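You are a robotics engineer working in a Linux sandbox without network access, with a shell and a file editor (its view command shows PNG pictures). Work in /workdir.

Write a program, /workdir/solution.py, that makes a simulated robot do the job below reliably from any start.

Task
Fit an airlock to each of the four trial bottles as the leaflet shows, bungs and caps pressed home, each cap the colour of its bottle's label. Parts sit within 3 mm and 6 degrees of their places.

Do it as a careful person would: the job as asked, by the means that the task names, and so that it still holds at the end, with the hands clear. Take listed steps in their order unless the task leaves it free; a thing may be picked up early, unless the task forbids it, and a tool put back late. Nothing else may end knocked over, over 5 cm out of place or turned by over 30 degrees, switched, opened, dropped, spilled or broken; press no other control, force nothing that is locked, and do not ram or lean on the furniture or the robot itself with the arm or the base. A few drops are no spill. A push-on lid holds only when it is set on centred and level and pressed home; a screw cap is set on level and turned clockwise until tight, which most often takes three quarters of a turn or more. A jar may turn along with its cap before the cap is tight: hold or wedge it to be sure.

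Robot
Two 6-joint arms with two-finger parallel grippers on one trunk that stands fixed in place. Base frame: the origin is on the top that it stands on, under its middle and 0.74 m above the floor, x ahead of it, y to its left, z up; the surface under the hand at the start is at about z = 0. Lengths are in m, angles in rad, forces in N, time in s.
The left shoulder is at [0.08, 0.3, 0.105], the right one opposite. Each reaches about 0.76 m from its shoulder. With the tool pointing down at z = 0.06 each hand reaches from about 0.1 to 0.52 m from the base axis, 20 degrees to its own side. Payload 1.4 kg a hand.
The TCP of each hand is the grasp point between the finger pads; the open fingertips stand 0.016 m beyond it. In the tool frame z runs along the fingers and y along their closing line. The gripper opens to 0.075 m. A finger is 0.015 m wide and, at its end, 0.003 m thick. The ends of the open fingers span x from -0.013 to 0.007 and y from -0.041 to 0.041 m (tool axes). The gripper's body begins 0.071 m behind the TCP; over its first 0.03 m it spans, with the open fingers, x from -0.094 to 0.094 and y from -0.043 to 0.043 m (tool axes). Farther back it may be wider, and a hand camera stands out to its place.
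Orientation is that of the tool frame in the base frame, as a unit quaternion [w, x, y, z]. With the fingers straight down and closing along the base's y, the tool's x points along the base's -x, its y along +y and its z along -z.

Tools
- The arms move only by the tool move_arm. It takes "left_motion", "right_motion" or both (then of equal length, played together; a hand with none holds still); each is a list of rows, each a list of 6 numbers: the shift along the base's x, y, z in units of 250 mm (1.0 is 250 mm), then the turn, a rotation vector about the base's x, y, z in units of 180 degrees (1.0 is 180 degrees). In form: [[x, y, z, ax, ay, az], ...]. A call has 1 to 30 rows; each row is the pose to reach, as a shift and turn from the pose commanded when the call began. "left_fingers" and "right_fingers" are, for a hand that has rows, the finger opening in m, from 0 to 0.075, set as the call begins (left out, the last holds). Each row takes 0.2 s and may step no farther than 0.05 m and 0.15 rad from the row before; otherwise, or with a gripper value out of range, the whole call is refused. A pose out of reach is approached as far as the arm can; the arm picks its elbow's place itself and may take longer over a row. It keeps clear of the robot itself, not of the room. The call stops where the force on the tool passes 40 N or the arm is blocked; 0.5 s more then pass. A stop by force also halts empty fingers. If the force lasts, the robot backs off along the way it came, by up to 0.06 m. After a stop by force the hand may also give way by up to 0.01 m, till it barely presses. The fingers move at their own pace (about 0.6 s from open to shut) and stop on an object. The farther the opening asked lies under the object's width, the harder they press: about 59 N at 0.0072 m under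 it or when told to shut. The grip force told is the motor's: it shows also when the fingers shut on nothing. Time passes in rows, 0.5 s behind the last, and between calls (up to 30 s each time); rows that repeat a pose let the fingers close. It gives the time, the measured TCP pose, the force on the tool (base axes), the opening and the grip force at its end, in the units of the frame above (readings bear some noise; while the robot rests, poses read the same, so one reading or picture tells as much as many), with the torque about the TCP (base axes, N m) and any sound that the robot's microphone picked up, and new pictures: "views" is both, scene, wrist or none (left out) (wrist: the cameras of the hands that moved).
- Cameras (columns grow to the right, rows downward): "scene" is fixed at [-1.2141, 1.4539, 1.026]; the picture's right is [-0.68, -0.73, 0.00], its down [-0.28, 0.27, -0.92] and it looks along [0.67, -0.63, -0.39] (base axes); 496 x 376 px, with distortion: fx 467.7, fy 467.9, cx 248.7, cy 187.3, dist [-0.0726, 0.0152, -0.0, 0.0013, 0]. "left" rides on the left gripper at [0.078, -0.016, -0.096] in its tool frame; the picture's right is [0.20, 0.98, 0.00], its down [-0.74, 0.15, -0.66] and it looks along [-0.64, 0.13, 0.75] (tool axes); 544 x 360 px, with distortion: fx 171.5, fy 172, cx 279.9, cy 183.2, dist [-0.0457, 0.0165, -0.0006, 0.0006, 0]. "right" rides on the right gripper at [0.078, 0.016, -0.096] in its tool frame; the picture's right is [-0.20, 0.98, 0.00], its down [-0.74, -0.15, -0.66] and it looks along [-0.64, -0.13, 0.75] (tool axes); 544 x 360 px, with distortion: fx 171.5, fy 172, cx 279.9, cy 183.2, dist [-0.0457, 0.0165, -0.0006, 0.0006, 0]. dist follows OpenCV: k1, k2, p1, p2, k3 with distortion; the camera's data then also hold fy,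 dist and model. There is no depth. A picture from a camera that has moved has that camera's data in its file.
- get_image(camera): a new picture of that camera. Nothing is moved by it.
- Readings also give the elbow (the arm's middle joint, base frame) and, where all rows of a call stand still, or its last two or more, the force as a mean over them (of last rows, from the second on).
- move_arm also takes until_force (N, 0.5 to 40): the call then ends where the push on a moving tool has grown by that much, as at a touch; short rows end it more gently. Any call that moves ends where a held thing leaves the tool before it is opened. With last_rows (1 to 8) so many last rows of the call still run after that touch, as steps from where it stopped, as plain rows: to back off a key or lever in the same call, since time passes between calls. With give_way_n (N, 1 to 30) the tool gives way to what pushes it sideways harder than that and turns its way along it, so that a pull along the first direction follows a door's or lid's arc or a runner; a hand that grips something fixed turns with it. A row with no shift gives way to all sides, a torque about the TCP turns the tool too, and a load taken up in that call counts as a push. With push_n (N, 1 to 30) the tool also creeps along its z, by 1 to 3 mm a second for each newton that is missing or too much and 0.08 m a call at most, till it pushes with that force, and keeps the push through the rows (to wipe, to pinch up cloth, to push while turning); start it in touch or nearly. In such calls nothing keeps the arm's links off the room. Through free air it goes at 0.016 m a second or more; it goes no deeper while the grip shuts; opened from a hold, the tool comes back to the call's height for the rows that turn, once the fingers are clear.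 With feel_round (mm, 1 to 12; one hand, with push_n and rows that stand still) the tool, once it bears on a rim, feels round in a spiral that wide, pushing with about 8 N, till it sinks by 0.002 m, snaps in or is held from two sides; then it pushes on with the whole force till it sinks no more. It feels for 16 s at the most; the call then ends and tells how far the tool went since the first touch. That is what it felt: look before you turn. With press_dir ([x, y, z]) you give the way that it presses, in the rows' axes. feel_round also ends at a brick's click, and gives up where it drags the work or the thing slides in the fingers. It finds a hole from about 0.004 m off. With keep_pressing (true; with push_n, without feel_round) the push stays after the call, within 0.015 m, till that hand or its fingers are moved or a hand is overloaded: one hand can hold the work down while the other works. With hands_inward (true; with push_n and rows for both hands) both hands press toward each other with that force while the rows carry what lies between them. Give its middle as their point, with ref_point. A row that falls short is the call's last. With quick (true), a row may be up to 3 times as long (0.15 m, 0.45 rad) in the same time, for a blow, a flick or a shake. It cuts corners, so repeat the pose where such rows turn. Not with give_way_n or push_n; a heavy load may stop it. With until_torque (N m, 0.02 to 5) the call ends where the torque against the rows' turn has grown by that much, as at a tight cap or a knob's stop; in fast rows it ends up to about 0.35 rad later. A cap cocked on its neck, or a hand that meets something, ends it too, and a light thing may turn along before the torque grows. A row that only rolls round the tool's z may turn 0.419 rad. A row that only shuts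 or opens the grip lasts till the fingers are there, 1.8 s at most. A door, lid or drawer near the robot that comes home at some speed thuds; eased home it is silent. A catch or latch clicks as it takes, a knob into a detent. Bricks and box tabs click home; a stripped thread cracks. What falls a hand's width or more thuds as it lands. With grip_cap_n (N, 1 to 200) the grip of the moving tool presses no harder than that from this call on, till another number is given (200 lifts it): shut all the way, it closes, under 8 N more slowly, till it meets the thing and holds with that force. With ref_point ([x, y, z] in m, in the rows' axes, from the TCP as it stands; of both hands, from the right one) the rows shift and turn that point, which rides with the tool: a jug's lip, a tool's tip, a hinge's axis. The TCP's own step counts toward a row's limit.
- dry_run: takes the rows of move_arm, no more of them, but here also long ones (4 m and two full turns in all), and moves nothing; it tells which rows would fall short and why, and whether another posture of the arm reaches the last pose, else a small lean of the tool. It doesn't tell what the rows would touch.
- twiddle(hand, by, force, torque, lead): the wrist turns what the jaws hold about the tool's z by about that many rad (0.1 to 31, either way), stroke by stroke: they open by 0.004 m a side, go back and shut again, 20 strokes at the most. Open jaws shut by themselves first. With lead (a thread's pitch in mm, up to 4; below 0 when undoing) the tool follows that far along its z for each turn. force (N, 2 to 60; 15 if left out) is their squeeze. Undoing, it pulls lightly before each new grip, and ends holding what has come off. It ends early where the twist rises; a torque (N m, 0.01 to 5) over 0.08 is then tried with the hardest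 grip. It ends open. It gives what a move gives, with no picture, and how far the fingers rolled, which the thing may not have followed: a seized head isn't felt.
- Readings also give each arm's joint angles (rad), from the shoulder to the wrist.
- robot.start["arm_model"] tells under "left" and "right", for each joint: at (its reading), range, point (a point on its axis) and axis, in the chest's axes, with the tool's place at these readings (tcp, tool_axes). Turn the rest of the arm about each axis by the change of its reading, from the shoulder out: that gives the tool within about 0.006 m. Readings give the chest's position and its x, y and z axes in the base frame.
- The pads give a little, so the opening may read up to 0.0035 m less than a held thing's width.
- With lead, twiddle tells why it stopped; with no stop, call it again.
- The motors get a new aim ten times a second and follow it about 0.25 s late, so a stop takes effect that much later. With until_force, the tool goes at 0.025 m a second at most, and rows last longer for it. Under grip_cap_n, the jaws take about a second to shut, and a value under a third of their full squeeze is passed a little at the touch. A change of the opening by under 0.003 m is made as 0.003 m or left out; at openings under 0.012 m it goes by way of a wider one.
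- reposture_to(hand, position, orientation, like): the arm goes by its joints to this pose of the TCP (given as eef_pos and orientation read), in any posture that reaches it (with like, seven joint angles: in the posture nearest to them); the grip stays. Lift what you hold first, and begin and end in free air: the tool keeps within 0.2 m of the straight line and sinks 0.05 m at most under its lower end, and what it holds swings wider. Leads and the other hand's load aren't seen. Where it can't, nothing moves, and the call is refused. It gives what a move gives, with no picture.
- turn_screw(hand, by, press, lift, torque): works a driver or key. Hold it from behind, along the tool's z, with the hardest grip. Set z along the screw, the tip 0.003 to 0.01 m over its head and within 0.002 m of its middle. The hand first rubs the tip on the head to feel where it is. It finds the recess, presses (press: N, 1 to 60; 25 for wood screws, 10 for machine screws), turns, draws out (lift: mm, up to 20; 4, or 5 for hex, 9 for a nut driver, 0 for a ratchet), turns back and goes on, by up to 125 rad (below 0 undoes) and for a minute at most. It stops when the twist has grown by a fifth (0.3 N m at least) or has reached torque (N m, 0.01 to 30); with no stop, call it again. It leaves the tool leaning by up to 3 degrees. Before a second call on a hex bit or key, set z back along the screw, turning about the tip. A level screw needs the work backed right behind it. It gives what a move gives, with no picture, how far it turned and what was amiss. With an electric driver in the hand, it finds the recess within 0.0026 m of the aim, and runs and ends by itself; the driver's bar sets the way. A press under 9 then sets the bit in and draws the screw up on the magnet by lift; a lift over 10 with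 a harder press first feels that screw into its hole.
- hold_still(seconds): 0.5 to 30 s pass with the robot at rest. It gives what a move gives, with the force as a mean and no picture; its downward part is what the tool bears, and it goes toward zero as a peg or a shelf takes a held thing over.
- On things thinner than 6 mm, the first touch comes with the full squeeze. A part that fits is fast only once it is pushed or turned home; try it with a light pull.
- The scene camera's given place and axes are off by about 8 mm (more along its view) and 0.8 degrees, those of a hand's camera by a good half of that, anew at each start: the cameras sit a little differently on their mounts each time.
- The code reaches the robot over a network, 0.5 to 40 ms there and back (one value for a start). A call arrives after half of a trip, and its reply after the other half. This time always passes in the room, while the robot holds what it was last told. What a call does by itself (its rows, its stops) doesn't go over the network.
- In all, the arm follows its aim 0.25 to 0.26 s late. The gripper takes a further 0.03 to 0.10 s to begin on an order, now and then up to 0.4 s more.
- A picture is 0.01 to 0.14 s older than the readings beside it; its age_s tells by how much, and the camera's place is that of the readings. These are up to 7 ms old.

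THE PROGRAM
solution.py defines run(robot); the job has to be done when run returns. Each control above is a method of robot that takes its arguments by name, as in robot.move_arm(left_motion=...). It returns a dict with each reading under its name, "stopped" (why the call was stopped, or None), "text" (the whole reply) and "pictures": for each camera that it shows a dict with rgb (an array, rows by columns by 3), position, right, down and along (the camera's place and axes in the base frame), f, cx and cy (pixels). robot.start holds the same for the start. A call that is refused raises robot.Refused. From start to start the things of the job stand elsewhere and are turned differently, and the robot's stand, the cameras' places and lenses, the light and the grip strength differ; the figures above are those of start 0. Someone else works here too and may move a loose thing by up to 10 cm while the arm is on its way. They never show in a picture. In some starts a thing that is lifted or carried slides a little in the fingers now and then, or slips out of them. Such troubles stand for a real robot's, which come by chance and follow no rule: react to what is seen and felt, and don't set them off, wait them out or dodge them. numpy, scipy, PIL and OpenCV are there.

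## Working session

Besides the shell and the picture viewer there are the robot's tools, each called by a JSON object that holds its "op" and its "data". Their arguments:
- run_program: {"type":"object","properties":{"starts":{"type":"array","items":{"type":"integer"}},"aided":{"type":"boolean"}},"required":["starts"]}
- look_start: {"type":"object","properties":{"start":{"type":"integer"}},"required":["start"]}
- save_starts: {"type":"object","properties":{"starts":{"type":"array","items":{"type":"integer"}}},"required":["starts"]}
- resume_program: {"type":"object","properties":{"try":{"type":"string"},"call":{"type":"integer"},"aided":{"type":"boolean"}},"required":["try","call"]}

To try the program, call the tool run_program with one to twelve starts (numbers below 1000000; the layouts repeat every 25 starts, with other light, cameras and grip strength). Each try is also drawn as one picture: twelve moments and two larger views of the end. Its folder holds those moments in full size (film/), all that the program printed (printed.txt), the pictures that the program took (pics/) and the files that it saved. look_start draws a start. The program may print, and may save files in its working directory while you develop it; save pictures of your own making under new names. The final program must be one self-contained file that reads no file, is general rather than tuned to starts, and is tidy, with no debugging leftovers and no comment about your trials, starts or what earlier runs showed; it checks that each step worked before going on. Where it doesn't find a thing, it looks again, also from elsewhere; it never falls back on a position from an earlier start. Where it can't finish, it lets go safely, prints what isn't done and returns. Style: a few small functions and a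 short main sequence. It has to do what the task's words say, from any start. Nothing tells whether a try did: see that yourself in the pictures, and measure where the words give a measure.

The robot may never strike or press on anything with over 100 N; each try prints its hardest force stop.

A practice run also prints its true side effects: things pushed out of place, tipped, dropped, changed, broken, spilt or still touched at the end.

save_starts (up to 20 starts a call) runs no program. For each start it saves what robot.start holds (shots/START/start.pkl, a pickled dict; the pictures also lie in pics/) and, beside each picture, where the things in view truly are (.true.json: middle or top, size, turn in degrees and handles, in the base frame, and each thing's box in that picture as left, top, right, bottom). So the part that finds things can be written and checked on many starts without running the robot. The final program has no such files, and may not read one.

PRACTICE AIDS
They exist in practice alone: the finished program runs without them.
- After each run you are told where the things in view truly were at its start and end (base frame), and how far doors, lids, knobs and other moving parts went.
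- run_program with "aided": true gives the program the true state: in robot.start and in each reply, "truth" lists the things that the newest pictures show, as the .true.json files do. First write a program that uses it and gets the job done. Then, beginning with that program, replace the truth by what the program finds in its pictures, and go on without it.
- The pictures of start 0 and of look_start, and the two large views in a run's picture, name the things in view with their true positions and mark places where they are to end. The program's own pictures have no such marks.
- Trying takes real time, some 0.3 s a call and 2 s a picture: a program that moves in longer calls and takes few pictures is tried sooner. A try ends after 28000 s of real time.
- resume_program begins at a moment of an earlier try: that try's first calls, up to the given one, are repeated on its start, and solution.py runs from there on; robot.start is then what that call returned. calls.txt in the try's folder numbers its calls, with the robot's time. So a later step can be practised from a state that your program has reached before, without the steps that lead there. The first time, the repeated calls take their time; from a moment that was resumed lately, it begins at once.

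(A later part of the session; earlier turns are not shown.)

```bash
cd /workdir; cat src/a_geometry.py src/b_shapes.py src/c_vision.py
```

```text
import itertools
from contextlib import suppress

import cv2
import numpy as np
from scipy.linalg import block_diag
from scipy.spatial.transform import Rotation

# ---------------------------------------------------------------------------- geometry

UP = np.array([0.0, 0.0, 1.0])
RANDOM = np.random.default_rng(0)


def length(v):
    return np.linalg.norm(v, axis=-1)


def unit(v):
    return v / (length(v)[..., None] + 1e-12)


def dot(a, b):
    return np.sum(a * b, axis=-1)


def turn(vector):
    """Rotation matrices of rotation vectors."""
    vector = np.asarray(vector, float)
    return Rotation.from_rotvec(vector.reshape(-1, 3)).as_matrix().reshape(vector.shape + (3,))


def turn_vector(rotation):
    return Rotation.from_matrix(rotation.reshape(-1, 3, 3)).as_rotvec().reshape(rotation.shape[:-1])


def frame(place, rotation=np.eye(3)):
    """Poses as 4 x 4 matrices. Like all helpers here, it also takes stacks."""
    place = np.asarray(place, float)
    pose = np.zeros(np.broadcast_shapes(place.shape[:-1], rotation.shape[:-2]) + (4, 4))
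    pose[..., :3, :3], pose[..., :3, 3], pose[..., 3, 3] = rotation, place, 1
    return pose


def frame_along(place, axis):
    """A pose whose z is the given axis."""
    axis = unit(np.asarray(axis, float))
    x = unit(np.cross(np.where(np.abs(axis[..., 1:2]) < 0.8, [0, 1, 0], [1, 0, 0]), axis))
    return frame(place, np.stack([x, np.cross(axis, x), axis], -1))


def inverse(pose):
    return np.linalg.inv(pose)


def carry(pose, points):
    return points @ pose[..., :3, :3].swapaxes(-1, -2) + pose[..., None, :3, 3]


def nudged(pose, step):
    """The pose shifted by step[:3] and turned about its own origin by step[3:], in outer axes."""
    step = np.asarray(step, float)
    return frame(pose[..., :3, 3] + step[..., :3], turn(step[..., 3:]) @ pose[..., :3, :3])


def shifted(pose, by):
    return frame(pose[..., :3, 3] + by, pose[..., :3, :3])


def step_between(a, b):
    """The step that nudges pose a to pose b."""
    rotation = b[..., :3, :3] @ a[..., :3, :3].swapaxes(-1, -2)
    return np.concatenate([b[..., :3, 3] - a[..., :3, 3], turn_vector(rotation)], -1)


def hand_rotation(yaw, pitch):
    """Fingers down, then leant forward by pitch, then swung about the vertical by yaw."""
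    yaw, pitch = np.asarray(yaw, float)[..., None], np.asarray(pitch, float)[..., None]
    return turn(yaw * UP) @ turn((np.pi - pitch) * [0, 1, 0])


# ---------------------------------------------------------------------------- an arm's links

LINKS = np.array([[0, 0, 0], [0.02, 0, 0.105], [0, 0, 0.264], [-0.06, 0, 0.245], [0, 0, 0.074], [0, 0, 0]])
AXES = np.array([[0, 0, 1], [0, 1, 0], [0, 1, 0], [0, 1, 0], [1, 0, 0], [0, 0, 1]])
TOOL = np.array([0.044, 0, 0.1663])
JOINT_LOW = np.array([-2.2, -1.535, 0.5, -1.535, -1.535, -2.059])
JOINT_HIGH = np.array([2.2, 2.059, 3.054, 1.535, 1.535, 2.059])


def link_frames(joints):
    """The frames of the six links and of the tool, seen from the arm's foot."""
    frames, pose = [], np.eye(4)
    for i in range(6):
        pose = pose @ frame(LINKS[i], turn(joints[..., i, None] * AXES[i]))
        frames.append(pose)
    return np.stack(frames + [pose @ frame(TOOL)], -3)


def tool_at(joints):
    return link_frames(joints)[..., 6, :, :]


def joints_for(tool):
    """The elbow-up joint angles for tool poses seen from the arm's foot; nan beyond its reach."""
    rotation = tool[..., :3, :3]
    wrist = tool[..., :3, 3] - rotation @ TOOL
    heading = np.arctan2(wrist[..., 1], wrist[..., 0])
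    local = turn(-heading[..., None] * UP) @ rotation
    pitch = np.arctan2(local[..., 0, 2], local[..., 2, 2]) % (2 * np.pi)
    side = -np.arcsin(np.clip(local[..., 1, 2], -1, 1))
    roll = np.arctan2(local[..., 1, 0], local[..., 1, 1])
    out = length(wrist[..., :2]) - LINKS[4, 2] * np.sin(pitch) - LINKS[1, 0]
    up = wrist[..., 2] - LINKS[4, 2] * np.cos(pitch) - LINKS[1, 2]
    upper, fore = length(LINKS[2:4])
    cosine = (out ** 2 + up ** 2 - upper ** 2 - fore ** 2) / (2 * upper * fore)
    bend = np.arccos(np.where(np.abs(cosine) < 0.98, cosine, np.nan))
    shoulder = np.arctan2(out, up) - np.arctan2(fore * np.sin(bend), upper + fore * np.cos(bend))
    elbow = bend - np.arctan2(LINKS[3, 0], LINKS[3, 2])
    return np.stack([heading, shoulder, elbow, pitch - shoulder - elbow, side, roll], -1)


def joint_slack(joints):
    """How far the joints are from a limit, or the wrist from passing over the foot; negative out of reach."""
    leans = np.cumsum(joints[..., 1:4], -1)
    outward = LINKS[1, 0] + np.sin(leans) @ LINKS[2:5, 2] + np.cos(leans) @ LINKS[2:5, 0]
    slack = np.minimum(joints - JOINT_LOW, JOINT_HIGH - joints).min(-1)
    return np.nan_to_num(np.minimum(slack, 4 * (outward - 0.05)), nan=-1)
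# ---------------------------------------------------------------------------- shapes


class Shape:
    """Solids (centre, half sizes, round or not) and edge samples (point, direction, two face normals)."""

    def __init__(self, solids, edges):
        self.solids = np.reshape(solids, (-1, 7)).astype(float)
        self.edges = np.reshape(edges, (-1, 4, 3)).astype(float)

    def __add__(self, other):
        return Shape(np.vstack([self.solids, other.solids]), np.vstack([self.edges, other.edges]))


def box(half_x, half_y, bottom, top, x=0.0, y=0.0):
    centre = np.array([x, y, (bottom + top) / 2])
    half, edges = np.array([half_x, half_y, (top - bottom) / 2]), []
    for i in range(3):
        along, a, b = np.roll(np.eye(3), i, 0)
        steps = np.arange(0.002 - half @ along, half @ along, 0.006)
        edges += [[centre + half * (u + v) + t * along, along, u, v] for u in (a, -a) for v in (b, -b) for t in steps]
    return Shape([*centre, *half, 0], edges)


def cone(bottom, top, bottom_radius, top_radius=None, sides=40):
    top_radius = top_radius or bottom_radius

    def spoke(i):
        return np.array([np.cos(2 * np.pi * i / sides), np.sin(2 * np.pi * i / sides), 0])

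    def face(i):
        return unit(spoke(i) * (top - bottom) + UP * (bottom_radius - top_radius))

    edges = []
    for i in range(sides):
        low, high = bottom_radius * spoke(i) + bottom * UP, top_radius * spoke(i) + top * UP
        around = np.cross(UP, spoke(i))
        edges += [[low, around, face(i), -UP], [high, around, face(i), UP]]
        edges += [[low + t * unit(high - low), unit(high - low), face(i - 0.5), face(i + 0.5)]
                  for t in np.arange(0.001, length(high - low), 0.0025 if top_radius > 0.005 else 0.001)]
    radius = (bottom_radius + top_radius) / 2
    return Shape([0, 0, (bottom + top) / 2, radius, radius, (top - bottom) / 2, 1], edges)


class Thing:
    """A shape at a pose, with the name of the colour that it shows."""

    def __init__(self, shape, pose, colour=None):
        self.shape, self.pose, self.colour = shape, pose, colour

    @property
    def place(self):
        return self.pose[:3, 3]

    @property
    def axis(self):
        return self.pose[:3, 2]

    def contour(self, eye):
        """Where its surface turns away from the eye: points, their directions and outward normals."""
        edges = self.shape.edges @ self.pose[:3, :3].T
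        sight = edges[:, 0] + self.place - eye
        on = (dot(edges[:, 2], sight) > 0) != (dot(edges[:, 3], sight) > 0)
        edges, outward = edges[on], unit(np.cross(edges[on, 1], sight[on]))
        return eye + sight[on], edges[:, 1], outward * np.sign(dot(outward, edges[:, 2] + edges[:, 3]))[:, None]


class Scene:
    """The solids of some things, for distances and lines of sight."""

    def __init__(self, things):
        self.inward = inverse(np.concatenate([t.pose @ frame(t.shape.solids[:, :3]) for t in things]))
        solids = np.concatenate([t.shape.solids for t in things])
        self.half, self.round = solids[:, 3:6], solids[:, 6] > 0

    def gaps(self, centres, radii=0.0):
        """Each ball's distance from the nearest solid: negative for an overlap, 0.03 at the most."""
        flat, radii = centres.reshape(-1, 3), np.broadcast_to(radii, centres.shape[:-1]).ravel()
        nearest = radii + 0.03
        for inward, half, is_round in zip(self.inward, self.half, self.round):
            local = np.abs(inward[:3, :3] @ flat.T + inward[:3, 3:])
            near = np.nonzero((local - half[:, None]).max(0) < nearest)[0]
            beyond = local[:, near].T - half
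            if is_round:
                beyond = np.c_[np.hypot(*local[:2, near]) - half[0], beyond[:, 2]]
            gap = length(np.maximum(beyond, 0)) + np.minimum(beyond.max(1), 0)
            nearest[near] = np.minimum(nearest[near], gap)
        return (nearest - radii).reshape(centres.shape[:-1])

    def hides(self, eye, points):
        """Which points lie behind a solid, seen from the eye."""
        start = carry(self.inward, eye[None])
        way, half = carry(self.inward, points) - start + 1e-9, self.half[:, None] - 0.0012
        first, last = (-start - np.sign(way) * half) / way, (-start + np.sign(way) * half) / way
        square = dot(way[..., :2], way[..., :2])
        middle = -dot(start[..., :2], way[..., :2]) / square
        chord = middle ** 2 - (dot(start[..., :2], start[..., :2]) - half[..., 0] ** 2) / square
        chord = np.sign(chord) * np.sqrt(np.abs(chord))
        first[self.round, :, :2] = (middle - chord)[self.round, :, None]
        last[self.round, :, :2] = (middle + chord)[self.round, :, None]
        return (np.maximum(first.max(-1), 0) < np.minimum(last.min(-1), 1)).any(0)


# ---------------------------------------------------------------------------- the workplace
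# Places are in the board's frame: from the middle of the mat, on the table, x away from the robot.

MAT_HALF, MAT_TOP = np.array([0.16, 0.38]), 0.009
BLOCK_HALF, BLOCK_TOP = 0.049, 0.036
NECKS = np.array([[-0.06, y, 0.146] for y in (0.12, 0.04, -0.04, -0.12)])

MAT = Thing(box(*MAT_HALF, 0, MAT_TOP), np.eye(4), "not wood")
RACK = Thing(box(0.046, 0.175, MAT_TOP, 0.021) + box(0.028, 0.175, 0.114, 0.122), frame([-0.06, 0, 0]), "wood")
BLOCK = Thing(box(BLOCK_HALF, BLOCK_HALF, MAT_TOP, BLOCK_TOP), frame([0.075, 0.26, 0]), "wood")
BOTTLE_NECKS = [Thing(cone(-0.021, 0, 0.018), frame(neck), "not wood") for neck in NECKS]
LANDMARKS = [MAT, RACK, BLOCK, *BOTTLE_NECKS]
TABLE = Thing(box(1, 1, -0.2, 0), np.eye(4))
FURNITURE = LANDMARKS + [
    TABLE,
    *(Thing(cone(-0.125, -0.04, 0.034), frame(neck)) for neck in NECKS),                    # bottles
    *(Thing(cone(0.02, 0.127, 0.007), frame([-0.06, y, 0])) for y in (-0.165, 0.165)),      # the rack's posts
    Thing(box(0.2, 1, 0, 1, x=0.57) + box(1, 0.2, 0, 1, y=-0.85), np.eye(4)),               # walls
]
LEAFLET = Thing(box(0.02, 0.225, 0, 0.305, x=0.02), frame([0.178, 0, 0], turn([0, 0.53, 0])))
# ---------------------------------------------------------------------------- pictures


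def ramp(value, low, high):
    return np.clip((value - low) / (high - low), 0, 1)


def pick_pixels(image, pixels):
    pixels = pixels.astype(np.float32).reshape(-1, pixels.shape[-2], 2)
    return cv2.remap(image, pixels, None, cv2.INTER_LINEAR, borderMode=cv2.BORDER_REPLICATE)


class View:
    """A hand camera's picture, with the camera's true pose as far as it is known."""

    def __init__(self, picture, joints, pose, table=None):
        self.image = cv2.GaussianBlur(picture["rgb"].astype(np.float32), (0, 0), 0.7)
        self.focus, self.centre = np.array([picture["f"], picture["fy"]]), np.array([picture["cx"], picture["cy"]])
        self.distortion, self.joints, self.pose = picture["dist"], joints, pose
        self.free = np.ones(self.image.shape[:2], np.uint8)
        self.maps, self.table_colour = {}, table

    @property
    def eye(self):
        return self.pose[:3, 3]

    def project(self, points):
        local = (points - self.eye) @ self.pose[:3, :3]
        flat = local[..., :2] / np.maximum(local[..., 2:], 1e-3)
        k1, k2, p1, p2, _ = self.distortion
        square = np.minimum(dot(flat, flat), 6)[..., None]
        scale = 1 + k1 * square + k2 * square ** 2 + 2 * (flat @ [p2, p1])[..., None]
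        return self.focus * (flat * scale + square * [p2, p1]) + self.centre

    def shows(self, pixels):
        """Which pixels lie in the picture and clear of the camera's own hand."""
        corner = np.array(self.free.shape[::-1]) - 3
        column, row = np.moveaxis(np.clip(pixels, 0, corner).astype(int), -1, 0)
        return ((pixels > 2) & (pixels < corner)).all(-1) & (self.free[row, column] > 0)

    def sees(self, points, scene):
        seen = self.shows(self.project(points))
        seen[seen] = ~scene.hides(self.eye, points[seen])
        return seen

    def likeness(self, colour):
        if colour not in self.maps:
            self.maps[colour] = colour_map(self, colour).astype(np.float32)
        return self.maps[colour]


def colour_map(view, colour):
    """How much each pixel looks like a material, judged against the colour of the table."""
    if colour in ("wood", "not wood"):
        wood = ramp(view.image[..., 0] - 0.8 * view.image[..., 2], 10, 80)
        return wood if colour == "wood" else 1 - wood
    relative = (view.image + 8) / (view.table_colour + 8)
    red, light, blue = np.moveaxis(np.log(relative), -1, 0)
    red, blue = red - light, blue - light
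    crimson = ramp(blue + 0.3 * red, 0.15, 0.27)
    pale = ramp(relative @ [-0.69, 0, 1], 0.33, 0.62) * ramp(blue - red, 0.75, 0.6)
    return {"table": lambda: ramp(blue - red, 0.2, 0.1),
            "bung": lambda: ramp(red + blue, 0.17, 0.35) * ramp(red, 0.1, 0.3) * (1 - crimson),
            "body": lambda: ramp(red, -0.42, -0.32) * (0.6 * ramp(relative @ [-3.15, 2.63, 1.11], 0.55, 1.5)
                                                       + 0.4 * pale * ramp(red, -0.05, -0.22)),
            "cup": lambda: ramp(red, -0.3, -0.16) * ramp(red, 0.2, 0) * (0.8 * pale * ramp(blue - red, 0.05, 0.2)
                                                                         + 0.2 * ramp(light, -0.6, -0.2)),
            "red": lambda: ramp(red + blue, 0.35, 0.55) * crimson,
            "yellow": lambda: ramp(blue, -0.25, -0.5) * ramp(red, 0.3, 0.15) * ramp(red, -0.4, -0.2),
            "green": lambda: ramp(red, -0.28, -0.45) * ramp(blue, 0.15, 0),
            "blue": lambda: ramp(blue, 0.33, 0.48) * ramp(red, -0.15, -0.3)}[colour]()


def table_colour(views, scene):
    spots = np.mgrid[-0.25:0.3:0.02, -0.56:0.52:0.02, 0:1].reshape(3, -1).T + 0.002 * UP
    spots = spots[(np.abs(spots[:, :2]) > MAT_HALF + 0.02).any(1)]
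    return np.median(np.vstack([pick_pixels(view.image, view.project(spots))[0, view.sees(spots, scene)]
                                for view in views]), 0)


def find_leaflet(views, scene):
    """Slide the leaflet along the mat to where it hides the table's wood."""
    across = np.arange(-0.45, 0.45, 0.005)
    points, wood, seen = carry(LEAFLET.pose, np.array([[0, y, z] for z in (0.015, 0.03) for y in across])), 0, 0.01
    for view in views:
        weight = view.sees(points, scene) * (view.eye[2] - points[:, 2] > 0.1)
        wood = wood + weight * pick_pixels(view.likeness("table"), view.project(points))[0]
        seen = seen + weight
    slides = across[np.abs(across) < 0.2]
    covered = np.abs(points[:, 1] - slides[:, None]) < 0.212
    return Thing(LEAFLET.shape, shifted(LEAFLET.pose, [0, slides[np.argmin(covered @ (wood / seen))], 0]))


def outline(view, thing, scene):
    """The visible points of a thing's outline, their pixels, outward normals and pixel gradients."""
    points, along, outward = thing.contour(view.eye)
    seen = view.sees(points, scene)
    points, along, outward = points[seen], along[seen], outward[seen]
    pixels = view.project(points)
    normals = unit(view.project(points + 1e-4 * along) - pixels) @ [[0, 1], [-1, 0]]
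    rate = dot(view.project(points + 1e-4 * outward) - pixels, normals)[:, None] / 1e-4
    return points, pixels, normals * np.sign(rate), outward * np.abs(rate)


def edge_offsets(view, colour, pixels, normals, reach):
    """How far along each normal the colour ends, in pixels, and how clearly. Pale parts may show any edge."""
    steps, pale = np.arange(-reach - 2, reach + 2.1, 0.5), colour in ("body", "cup")
    lines = pixels[:, None] + steps[:, None] * normals[:, None]
    colours = sum(pick_pixels(view.image, lines + normals[:, None] @ [[0, by], [-by, 0]]) for by in (-1.2, 0, 1.2)) / 3
    like = pick_pixels(view.likeness(colour), lines)
    contrast = length(colours[:, 5:-3] - colours[:, 3:-5]) * view.shows(lines[:, 4:-4])
    fall = like[:, :-8] - like[:, 8:]
    contrast *= 2.5 * ramp(fall, -0.2, 0.1) if pale else ramp(fall, 0, 0.3)
    steps, each = steps[4:-4], np.arange(len(pixels))
    best = np.argmax(np.sqrt(contrast) * np.exp(-0.5 * (steps / reach) ** 2), 1).clip(1, len(steps) - 2)
    best = (best + np.argmax([contrast[each, best + i] for i in (-1, 0, 1)], 0) - 1).clip(1, len(steps) - 2)
    before, peak, after = (contrast[each, best + i] for i in (-1, 0, 1))
    fine = np.clip(0.5 * (before - after) / np.minimum(before - 2 * peak + after, -1e-6), -0.5, 0.5)
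    return steps[best] + 0.5 * fine, ramp(peak, 4, 20) * (peak >= np.maximum(before, after))


def edge_evidence(view, things, scene, reach, pivot):
    """Normal equations for the nudge about the pivot that brings the things onto their edges."""
    weight, pull = np.zeros((6, 6)), np.zeros(6)
    for thing in things:
        points, pixels, normals, gradients = outline(view, thing, scene)
        if len(points):
            near = max(1, 0.15 / length(points - view.eye).mean())
            offsets, clarity = edge_offsets(view, thing.colour, pixels, normals, near * reach)
            spread = near * max(0.5, reach / 3)
            slopes = np.c_[gradients, np.cross(points - pivot, gradients)]
            trust = clarity / (1 + (offsets / spread) ** 2) ** 2 / (3 * (spread / near) ** 2)
            weight, pull = weight + (slopes.T * trust) @ slopes, pull + slopes.T @ (trust * offsets)
    return weight, pull


def softened(weight, pull, spread):
    """The evidence that is left once an independent error of this spread is allowed for."""
    soft = np.linalg.inv(np.eye(6) + weight * spread ** 2)
    return soft @ weight, soft @ pull


# ---------------------------------------------------------------------------- calibration

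ERROR_SPREAD = np.repeat([0.02, 0.02, 0.05, 0.05, 0.006, 0.006], 3)     # foot, joint zeros, camera mount
PLAY = np.repeat([0.0005, 0.0015], 3)                                   # what no such error explains


class Calibration:
    """An arm's true foot, joint zeros and camera mount, found from the board's edges in its pictures."""

    def __init__(self, foot, mount):
        self.rough_foot, self.rough_mount = foot, mount
        self.errors, self.records = np.zeros(18), []

    @property
    def foot(self):
        return nudged(self.rough_foot, self.errors[:6])

    @property
    def mount(self):
        return nudged(self.rough_mount, self.errors[12:])

    def links(self, joints):
        return self.foot @ link_frames(joints + self.errors[6:12])

    def tool(self, joints):
        return self.links(joints)[..., 6, :, :]

    def joints(self, tool):
        return joints_for(inverse(self.foot) @ tool) - self.errors[6:12]

    def camera(self, joints):
        return self.tool(joints) @ self.mount

    def find_board(self, views):
        """Move the origin to where the pictures best show the dark mat on the wooden table."""
        share = np.linspace(-1, 1, 15)
        rim = np.array([[t, side] for t in share for side in (-1, 1)] + [[side, t] for t in share for side in (-1, 1)])
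        band = np.pad(np.vstack([rim * (MAT_HALF + 0.025), rim * (MAT_HALF - 0.025)]), [(0, 0), (0, 1)])
        middles = np.mgrid[0.22:0.45:0.01, -0.13:0.135:0.01, 0:1].reshape(3, -1).T
        wood, seen = 0, 0
        for view in views:
            pixels = view.project(middles[:, None] + band)
            shown = view.shows(pixels)
            wood, seen = wood + shown * pick_pixels(view.likeness("wood"), pixels), seen + shown
        outside, inside = np.split((wood - seen * np.sum(wood) / np.sum(seen)) / (seen + 1), 2, axis=1)
        self.rough_foot = shifted(self.rough_foot, -middles[np.argmax((outside - inside).sum(1))])
        for view in views:
            view.pose = self.camera(view.joints)

    def fit(self, views, marks, scene, reaches, keep=True):
        """Take in the views, narrowing the search for edges step by step, and correct their poses."""
        for reach in reaches:
            evidence = [edge_evidence(view, marks, scene, reach, view.eye) for view in views]
            fresh = [(view.joints, view.pose, *softened(weight, -pull, PLAY))
                     for view, (weight, pull) in zip(views, evidence)]
            self.solve(self.records + fresh)
            for view, (joints, pose, weight, pull) in zip(views, fresh):
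                step = step_between(pose, self.camera(joints))
                view.pose = nudged(pose, step + PLAY ** 2 * (pull - weight @ step))
        self.records += fresh * keep

    def solve(self, records):
        joints, poses, weights, pulls = map(np.array, zip(*records))
        errors, steps = self.errors, []
        for change in np.vstack([np.zeros(18), 1e-5 * np.eye(18)]):
            self.errors = errors + change
            steps.append(step_between(poses, self.camera(joints)))
        slopes = np.moveaxis((np.array(steps[1:]) - steps[0]) / 1e-5, 0, 1)
        weight = (slopes @ weights @ slopes.swapaxes(1, 2)).sum(0) + np.diag(ERROR_SPREAD ** -2)
        pull = (slopes @ (pulls[..., None] - weights @ steps[0][..., None])).sum(0)[:, 0]
        self.errors = errors + np.linalg.solve(weight, pull - errors / ERROR_SPREAD ** 2)
```

```bash
cd /workdir; cat src/d_parts.py src/e_arms.py
```

```text
# ---------------------------------------------------------------------------- the parts


class Kind:
    """A kind of part, with z up as it is fitted and lengths in mm.

    sections: bottom, top and their radii. grips: heights down to which the fingers reach, with the radii there.
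    seat: height of its middle over the neck as it is let go. entry: how far it goes in to get there.
    squeeze and push: the forces, in N, to hold it and to bring it home.
    """

    def __init__(self, name, sections, grips, seat, entry, squeeze, push):
        sections = np.array(sections) / 1000
        self.grips, self.seat, self.entry = np.array(grips) / 1000, seat / 1000, entry / 1000
        self.squeeze, self.push = squeeze, push
        self.name, self.shape = name, sum((cone(*s) for s in sections[1:]), cone(*sections[0]))
        rims = np.c_[sections[:, :2].ravel(), sections[:, 2:].ravel()]
        self.half_length, self.radius = rims.max(0)
        heights = np.linspace(-1, 1, int(self.half_length / 0.003) + 2) * (self.half_length - 0.002)
        radii = np.interp(heights, *rims.T)
        self.balls, self.weight_height = np.c_[np.outer(heights, UP), radii], heights @ radii / radii.sum()
        self.balls[:, 3] = np.minimum(radii, self.half_length - np.abs(heights) + 0.006)
        self.skin = np.array([[r * np.cos(t), r * np.sin(t), h] for h, r in [*rims, *zip(heights, radii)]
                              for t in np.linspace(0, 2 * np.pi, 20, endpoint=False)])
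        self.outlines = np.array([self.outline_from(angle) for angle in np.radians(np.arange(5, 180, 10))])

    def outline_from(self, angle, count=48):
        """Evenly spread points and normals of the outline, for an eye that far from z toward x."""
        eye, thing = 0.25 * np.array([np.sin(angle), 0, np.cos(angle)]), Thing(self.shape, np.eye(4))
        points, _, outward = thing.contour(eye)
        outer = ~Scene([thing]).hides(eye, eye + 2 * (points + 0.0015 * outward - eye))
        points, outward = points[outer], outward[outer]
        rays, chosen = unit(points - eye), [0]
        while len(chosen) < count:
            chosen.append(np.argmin((rays @ rays[chosen].T).max(1)))
        return points[chosen], outward[chosen]


BUNG = Kind("bung", [(-15.5, 0, 11.2, 14), (0, 15.5, 16.3, 16.3)],
            grips=[(6, 16.3), (-8, 16.3)], seat=0, entry=15.5, squeeze=20, push=25)
BODY = Kind("body", [(-46, -20, 4, 4), (-20, -15, 7, 7), (-15, -5, 7, 17), (-5, 46, 17, 17)],
            grips=[(2, 17), (18, 17), (30, 17), (-40, 4)], seat=35.3, entry=26, squeeze=30, push=10)
CUP = Kind("cup", [(-19, 19, 11, 10.4)],
           grips=[(4, 10.6), (-12, 11)], seat=85, entry=15.5, squeeze=12, push=0)
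CAP = Kind("cap", [(-7.5, 7.5, 20.3, 20.3)],
           grips=[(-5, 20.3)], seat=78, entry=11, squeeze=20, push=25)
CAP_COLOURS = ("red", "yellow", "green", "blue")
ALL_PARTS = [(BUNG, "bung"), (BODY, "body"), (CUP, "cup")] * 4 + [(CAP, colour) for colour in CAP_COLOURS]


class Part(Thing):
    def __init__(self, kind, pose, colour):
        super().__init__(kind.shape, pose, colour)
        self.kind, self.sure = kind, True


def ground_height(points, block=True):
    x, y = points[..., 0], points[..., 1]
    on_mat = (np.abs(x) < MAT_HALF[0]) & (np.abs(y) < MAT_HALF[1])
    on_block = (np.maximum(np.abs(x - BLOCK.place[0]), np.abs(y - BLOCK.place[1])) < BLOCK_HALF) & block
    return np.where(on_block, BLOCK_TOP, MAT_TOP * on_mat)


def resting(kind, poses):
    """The poses, raised or lowered until the part touches the ground. A stem stands in the block's holes."""
    points, block = carry(poses, kind.skin), (kind is not BODY) | (poses[..., 2, 2, None] < 0.95)
    return shifted(poses, (ground_height(points, block) - points[..., 2]).max(-1)[..., None] * UP)


def toppled(kind, poses):
    """The resting poses, tilted until the part's weight sinks no farther."""
    tilts = np.pad([[0, 0]] + [[np.cos(t), np.sin(t)] for t in np.arange(8) * np.pi / 4], [(0, 0), (3, 1)])
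    for angle in [0.05] * 12 + [0.025, 0.012, 0.006]:
        tries = resting(kind, nudged(poses[:, None], angle * tilts))
        heights = tries[..., 2, 3] + kind.weight_height * tries[..., 2, 2] + 0.001 * angle * length(tilts)
        poses = tries[np.arange(len(poses)), heights.argmin(1)]
    return poses


def view_weights(views, place, scene):
    """How much each view can tell about a place; the six best count."""
    weights = np.array([view.sees(place[None], scene)[0] * ramp(length(view.eye - place), 0.6, 0.15) ** 2
                        for view in views])
    return weights * (weights >= np.sort(weights)[-6:][0])


def borders(kind, poses, view, fringe):
    """Pixels just inside and just outside the outline of each pose, and which of them the view shows."""
    places, axes = poses[:, :3, 3], poses[:, :3, 2]
    to_eye = unit(view.eye - places)
    side = unit(np.cross(axes, to_eye))
    facing = frame(places, np.stack([np.cross(side, axes), side, axes], -1))
    outlines = kind.outlines[(np.degrees(np.arccos(0.999 * dot(axes, to_eye))) // 10).astype(int)]
    points, outward = carry(facing, outlines[:, 0]), outlines[:, 1] @ facing[:, :3, :3].swapaxes(1, 2)
    inside, outside = view.project(points - fringe * outward), view.project(points + fringe * outward)
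    return inside, outside, view.shows(inside) & view.shows(outside) & (points[..., 2] > ground_height(points) - 0.003)


def match(part, poses, views, weights, fringe=0.002):
    """How well the part's colour ends within the fringe of each pose's outline: 1 at best, 0 for nothing."""
    score, seen = np.zeros(len(poses)), 0.15
    for view, weight in zip(views, weights):
        if weight > 0:
            inside, outside, shown = borders(part.kind, poses, view, fringe)
            contrast = pick_pixels(view.likeness(part.colour), inside) - pick_pixels(view.likeness(part.colour), outside)
            score = score + weight * (np.tanh(2.5 * contrast) * shown).mean(1)
            seen = seen + weight * shown.mean(1)
    return score / seen


def edge_match(part, poses, views):
    """How much of each pose's outline runs along edges, whatever lies behind the part."""
    score = 0
    for view in views:
        inside, outside, shown = borders(part.kind, poses, view, 0.0012)
        middle, along = (inside + outside) / 2, (outside - inside) @ [[0, 0.5], [-0.5, 0]]
        across, lengthwise = (length(pick_pixels(view.image, a) - pick_pixels(view.image, b))
                              for a, b in ((inside, outside), (middle - along, middle + along)))
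        clarity = np.tanh((across - lengthwise) / (15 + lengthwise))
        clarity *= 0.5 + 0.5 * pick_pixels(view.likeness(part.colour), inside)
        score = score + np.where(shown, clarity, 0.25).mean(1) / len(views)
    return score


def refine(part, poses, views, scene, keep=(12, 8, 5, 4, 3, 2, 1)):
    """Give the part the resting pose, from about these groups of poses, that fits the views best."""
    weights = view_weights(views, part.place, scene)
    for count, fringe in zip(keep, (0.007, 0.005, 0.004, 0.003, 0.002, 0.002, 0.0015)):
        poses = resting(part.kind, poses)
        scores = match(part, poses.reshape(-1, 4, 4), views, weights, fringe).reshape(poses.shape[:2])
        order = np.argsort(-scores.max(1))[:count]
        leaders = toppled(part.kind, poses[order, scores.argmax(1)[order]])
        slides = RANDOM.normal(0, fringe, (len(leaders), 40, 6)) * [0.5, 0.5, 0, 0, 0, 20]
        poses = nudged(leaders[:, None], slides * (np.arange(40) > 0)[:, None])
    part.pose = poses[0, 0]
    return scores.max()


def rough_poses(kind, near):
    """Groups of poses about a place, one group for each way that a part may lie or stand."""
    axes = [UP, -UP] + [[np.cos(t), np.sin(t), rise] for t in np.arange(16) * np.pi / 8 for rise in (0, 0.6)]
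    span = np.linspace(-1, 1, 7) * (0.7 * kind.half_length + 0.005)
    return frame_along(near + np.array([[x, y, 0] for x in span for y in span]), np.array(axes)[:, None])


def colour_votes(colour, grid, views):
    """How much more the views show of the colour at each grid point than round about."""
    votes, seen = 0, 0.15
    for view in views:
        pixels = view.project(grid)
        weight = view.shows(pixels) * ramp(length(grid - view.eye), 0.6, 0.15) ** 2
        votes, seen = votes + weight * pick_pixels(view.likeness(colour), pixels), seen + weight
    return cv2.GaussianBlur(votes / seen, (0, 0), 1) - cv2.GaussianBlur(votes / seen, (0, 0), 5)


def likely_places(kind, colour, views, scene):
    """Free places on the table where the colour stands out, the likeliest first."""
    grid = np.moveaxis(np.mgrid[-0.36:0.35:0.006, -0.62:0.54:0.006, 0:1], 0, -1)[:, :, 0]
    grid[..., 2] = ground_height(grid) + 0.014
    votes = np.max([colour_votes(colour, grid + rise * UP, views) for rise in [0] + [0.04] * (kind is BODY)], 0)
    votes *= scene.gaps(grid) > 0.004
    peaks = (votes == cv2.dilate(votes, np.ones((7, 7)))) & (votes > 0.08)
    return grid[peaks][np.argsort(-votes[peaks])]


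def clashes(part, others):
    return Scene(others).gaps(carry(part.pose, part.kind.balls[1:-1, :3])).min() < 0.002 if others else False


def find_parts(wanted, views, fixtures, known):
    """As many of the wanted parts (kind, colour) as the views show besides the known ones."""
    scene, guesses, found = Scene(fixtures), [], []
    for kind, colour in dict.fromkeys(wanted):
        tries = 3 * wanted.count((kind, colour)) + (10 if kind in (BODY, CUP) else 2)
        for place in likely_places(kind, colour, views, Scene(fixtures + known))[:tries]:
            part = Part(kind, frame(place), colour)
            guesses.append((refine(part, rough_poses(kind, place), views, scene) * (1.3 if kind is BODY else 1), part))
    obstacles = [thing for thing in fixtures if thing not in (MAT, BLOCK)] + known
    for score, part in sorted(guesses, key=lambda guess: -guess[0]):
        sort = (part.kind, part.colour)
        if score > 0.33 and sum(p.colour == part.colour for p in found) < wanted.count(sort) \
                and not clashes(part, obstacles + found):
            found.append(part)
    return found


def snap_to_edges(part, view, others):
    """Slide a resting part onto its edges in a view."""
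    start, trust = part.pose, np.diag(np.array([0.003, 0.003, 0.0002, 0.01, 0.01, 0.1]) ** -2)
    for reach in (4, 3, 2, 2):
        weight, pull = softened(*edge_evidence(view, [part], Scene(others + [part]), reach, part.place), PLAY / 2)
        part.pose = nudged(part.pose, np.linalg.solve(weight + trust, pull + trust @ step_between(part.pose, start)))


def turn_closed_end_up(part, views, scene):
    """Let a cup's z point to its closed end. The open end looks dark."""
    evidence = 0.05 * part.axis[2]
    for view, end in itertools.product(views, (1, -1)):
        face = part.place + end * (part.kind.half_length + 0.001) * part.axis
        weight = ramp(end * unit(view.eye - face) @ part.axis, 0.15, 0.6) * view_weights([view], face, scene)[0]
        shade = pick_pixels(view.image, view.project(face[None]))[0, 0, 1] / view.table_colour[1]
        evidence += end * weight * np.clip(np.log(shade / 0.5 + 1e-6), -0.5, 0.5)
    part.pose = frame_along(part.place, part.axis * (1 if evidence >= 0 else -1))
    return abs(evidence)


def read_labels(views, scene):
    """The colours of the bottles' labels, in the order of NECKS."""
    around = np.array([[0.036 * np.cos(t), 0.036 * np.sin(t), -depth]
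                       for t in np.arange(0, 2 * np.pi, 0.15) for depth in np.arange(0.05, 0.12, 0.004)])
    shares = np.zeros((len(NECKS), len(CAP_COLOURS)))
    for (i, neck), view in itertools.product(enumerate(NECKS), views):
        seen = view.sees(neck + around, scene) & (dot(unit(view.eye - neck - around), around * [1, 1, 0]) > 0.018)
        shares[i] += [pick_pixels(view.likeness(c), view.project(neck + around))[0] @ seen for c in CAP_COLOURS]
    shares = (shares + 1) / (shares + 1).sum(0)
    order = max(itertools.permutations(range(len(NECKS))), key=lambda order: shares[range(len(NECKS)), order].sum())
    return [CAP_COLOURS[i] for i in order], shares[range(len(NECKS)), order].min()
# ---------------------------------------------------------------------------- the arms

WIDE_OPEN = 0.075
FINGER = np.array([[7, 0, 11], [-6, 0, 11], [7, 3, 11], [-6, 3, 11], [7, 0, -80], [7, 28, -62], [7, 28, -82],
                   [-58, 0, -40], [-90, 0, -60], [-90, 28, -80]]) / 1000
PALM = np.array([[x, y, z] for x in (-94, 7) for y in (-46, 46) for z in (-66, -140)]) / 1000

# Balls (x, y, z, radius) that cover a finger, the rest of the hand, and the upper arm, forearm and wrist.
FINGER_BALLS = np.array([[4, 1, 11, 3], [-4, 1, 11, 3], [2, 3, 2, 5], [-9, 3, 1, 5], [0, 6, -11, 7], [-17, 6, -12, 7],
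                         [-3, 9, -26, 11], [-28, 8, -27, 11], [-8, 14, -48, 17], [-44, 14, -52, 18],
                         [-76, 14, -69, 20], [-8, 14, -72, 18]]) / 1000
HAND_BALLS = np.array([[-18, 24, -82, 27], [-18, -24, -82, 27], [-68, 24, -82, 29], [-68, -24, -82, 29],
                       [-44, 0, -120, 37], [-44, 0, -166, 38], [5, 0, -124, 11], [30, 0, -121, 12],
                       [55, 0, -118, 17]]) / 1000
LINK_BALLS = {1: np.array([[0, 0, 190, 45], [0, 0, 264, 58]]) / 1000,
              2: np.array([[-50, 0, 50, 50], [-60, 0, 100, 40], [-60, 0, 150, 40], [-60, 0, 200, 40]]) / 1000,
              3: np.array([[0, 0, 0, 47], [-66, 0, 74, 44], [-40, 0, 30, 38]]) / 1000}
CAMERA_BALL = np.array([0, 0, -0.018, 0.021])
STIFFNESS = np.array([70, 70, 70, 9, 9, 9])     # of the joints, in N m per rad


class Trouble(Exception):
    """A step did not go as planned, near this place."""

    def __init__(self, what, place=BLOCK.place):
        super().__init__(what)
        self.place = place * [1, 1, 0] + 0.045 * UP


def eased(count):
    share = np.arange(1, count + 1) / count
    return share * share * (3 - 2 * share)


class Arm:
    """One arm: its readings, what it holds, and its moves, all in true poses in the board's frame."""

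    def __init__(self, robot, side):
        self.robot, self.side, self.other, self.table_colour = robot, side, None, None
        self.shunned = [np.full(6, 9.0)]        # joint angles that the arm failed to get to
        self.load, self.grip, self.radius, self.heard = None, None, 0, ""
        self.foot = np.array([*robot.start["arm_model"][side]["point"][0][:2], 0])
        self.take(robot.start)
        self.aim = self.reading
        picture = robot.start["pictures"][side]
        axes = Rotation.from_matrix(np.transpose([picture[k] for k in ("right", "down", "along")])).as_matrix()
        self.model = Calibration(frame(self.foot), inverse(self.reading) @ frame(picture["position"] - self.foot, axes))

    def take(self, reply):
        rotation = Rotation.from_quat(np.roll(reply[self.side + "_orientation"], -1)).as_matrix()
        self.reading = frame(np.array(reply[self.side + "_eef_pos"]) - self.foot, rotation)
        self.joints, self.opening = joints_for(self.reading), reply[self.side + "_gripper_width"]

    @property
    def tool(self):
        return self.model.tool(self.joints)

    def send(self, aims, fingers=None, **options):
        """Play aims, given as the arm would read them. Returns why it stopped, if it did."""
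        if fingers is not None:
            options[self.side + "_fingers"] = float(np.clip(fingers, 0, WIDE_OPEN))
        for first in range(0, len(aims), 30):
            rows = step_between(self.aim, np.array(aims[first:first + 30])) / np.repeat([0.25, np.pi], 3)
            try:
                reply = self.robot.move_arm(**{self.side + "_motion": rows.tolist()}, **options)
            except self.robot.Refused as refusal:
                return str(refusal)
            self.take(reply)
            self.other.take(reply)
            self.aim, self.heard = aims[first:first + 30][-1], self.heard + str(reply.get("heard", ""))
            if reply["stopped"]:
                self.aim = self.reading
                return reply["stopped"]
            if self.load and fingers is None and not self.holds():
                return f"the {self.load.kind.name} has slipped"

    def swing(self, joints, **options):
        """Go straight in joint space."""
        start = joints_for(self.aim)
        samples = tool_at(start + np.linspace(0, 1, 21)[:, None] * (joints - start))
        steps = step_between(samples[:-1], samples[1:])
        count = int(30 * max(length(steps[:, :3]).max() / 0.04, length(steps[:, 3:]).max() / 0.13)) + 1
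        aims = tool_at(start + np.append(eased(count), 1)[:, None] * (joints - start))
        stopped = self.send(aims, **options)
        miss = step_between(self.aim, self.reading)
        self.aim = nudged(self.aim, 0.5 * miss)
        if stopped or length(miss[:3]) > 0.02 or length(miss[3:]) > 0.1:
            self.aim = self.reading
            self.shunned += [joints] * (not self.load or self.holds())
            raise Trouble(f"the {self.side} arm was held up ({stopped or 'it fell short'})")

    def move(self, aims, **options):
        stopped = self.send(aims, **options)
        if stopped:
            raise Trouble(f"the {self.side} arm was held up ({stopped})")

    def step_to(self, tool):
        step = step_between(self.reading, tool_at(np.nan_to_num(self.model.joints(tool), nan=0)))
        if joint_slack(self.model.joints(tool)) < -0.03:
            raise Trouble(f"the {self.side} arm cannot reach that far")
        return step

    def glide(self, tool, pace=0.012):
        """Go straight to a pose nearby, making up for what the arm misses its aim by at present."""
        step = self.step_to(tool)
        count = int(1.5 * max(length(step[:3]) / pace, length(step[3:]) / 0.1)) + 1
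        self.move(nudged(self.aim, np.append(eased(count), 1)[:, None] * step))

    def settle(self, tool, point=np.zeros(3), tolerance=0.0005):
        """Bring a point of the hand right over its place. Friction repeats itself if the hand comes from above."""
        for attempt in range(5):
            miss = carry(tool, point[None])[0] - carry(self.tool, point[None])[0]
            if attempt and length(miss[:2]) < tolerance and abs(miss[2]) < 0.0015:
                return
            aim = nudged(self.aim, self.step_to(tool) * (0.8 if attempt else 1))
            self.move(shifted(aim, np.array([[0.005], [0.005], [0.0025], [0], [0]]) * UP))

    def bent(self, joints, point, force):
        """The aim that makes the soft joints, at these angles, press the point straight down."""
        links = self.model.links(joints)[..., :6, :, :]
        axes = (links[..., :3, :3] @ AXES[..., None])[..., 0]
        return joints - force * np.cross(axes, point[..., None, :] - links[..., :3, 3])[..., 2] / STIFFNESS

    def press(self, joints, point, force):
        """Returns whether the arm could build up the force."""
        start, end = joints_for(self.aim), self.bent(joints, point, force)
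        count = int(np.abs(end - start).max() / 0.03) + 2
        return not self.send(tool_at(start + np.append(eased(count), 1)[:, None] * (end - start)))

    def set_fingers(self, opening, **options):
        self.send([self.aim] * 2, opening, **options)

    def grab(self, part, radius):
        """Close the fingers on a part where it has this radius."""
        self.send([self.aim] * 7, fingers=0, grip_cap_n=part.kind.squeeze)
        self.load, self.grip, self.radius = part, inverse(self.tool) @ part.pose, radius
        self.grip[1, 3] = 0
        if not self.holds():
            raise Trouble(f"the fingers did not get the {part.kind.name}")

    def holds(self):
        return -0.009 < self.opening - 2 * self.radius < 0.004 and self.opening > 0.003

    def tool_joints(self, pose):
        """The joint angles that bring the held part to a pose."""
        return self.model.joints(pose @ inverse(self.grip))

    def look(self):
        picture = self.robot.get_image(camera=self.side)["pictures"][self.side]
        view = View(picture, self.joints, self.model.camera(self.joints), self.table_colour)
        self.blank_out(view)
        return view

    def blank_out(self, view):
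        """Mark what this hand covers in a view."""
        for corners in (PALM, *((FINGER + [0, self.opening / 2, 0]) * [1, side, 1] for side in (1, -1))):
            hull = cv2.convexHull(view.project(carry(self.tool, corners)).round().astype(np.int32))
            cv2.fillConvexPoly(view.free, hull, 0)
            cv2.polylines(view.free, [hull], True, 0, 4)

    def held(self):
        """The part in the fingers, if any, at its present pose."""
        if self.load:
            self.load.pose = self.tool @ self.grip
        return [self.load] if self.load else []

    def balls(self, joints, opening):
        """Centres and radii of balls that cover the arm."""
        finger = FINGER_BALLS + [0, opening / 2, 0, 0]
        camera = np.append(carry(self.model.mount, CAMERA_BALL[None, :3]), CAMERA_BALL[3])
        hand = np.vstack([finger, finger * [1, -1, 1, 1], HAND_BALLS, camera])
        links, groups = self.model.links(joints), {**LINK_BALLS, 6: hand}
        centres = np.concatenate([carry(links[..., i, :, :], group[:, :3]) for i, group in groups.items()], -2)
        return centres, np.concatenate([group[:, 3] for group in groups.values()])

    def readiness(self, joints):
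        """From 0 to 1: how far joint angles are from the arm's limits and from those that it failed to get to."""
        apart = length(np.nan_to_num(joints)[..., None, :] - self.shunned).min(-1)
        return ramp(joint_slack(joints), 0.03, 0.2) * ramp(apart, 0.1, 0.5)

    def clearance(self, joints, scene):
        """The least distance of the arm and its load from the scene."""
        gaps = scene.gaps(*self.balls(joints, self.opening)).min(-1)
        if self.load:
            balls, poses = self.load.kind.balls, self.model.tool(joints) @ self.grip
            gaps = np.minimum(gaps, scene.gaps(carry(poses, balls[:, :3]), balls[:, 3]).min(-1))
        return gaps

    def as_thing(self):
        centres, radii = self.balls(self.joints, self.opening)
        return Thing(Shape(np.c_[centres, np.outer(radii, [1, 1, 0.85]), np.ones(len(radii))], []), np.eye(4))
```

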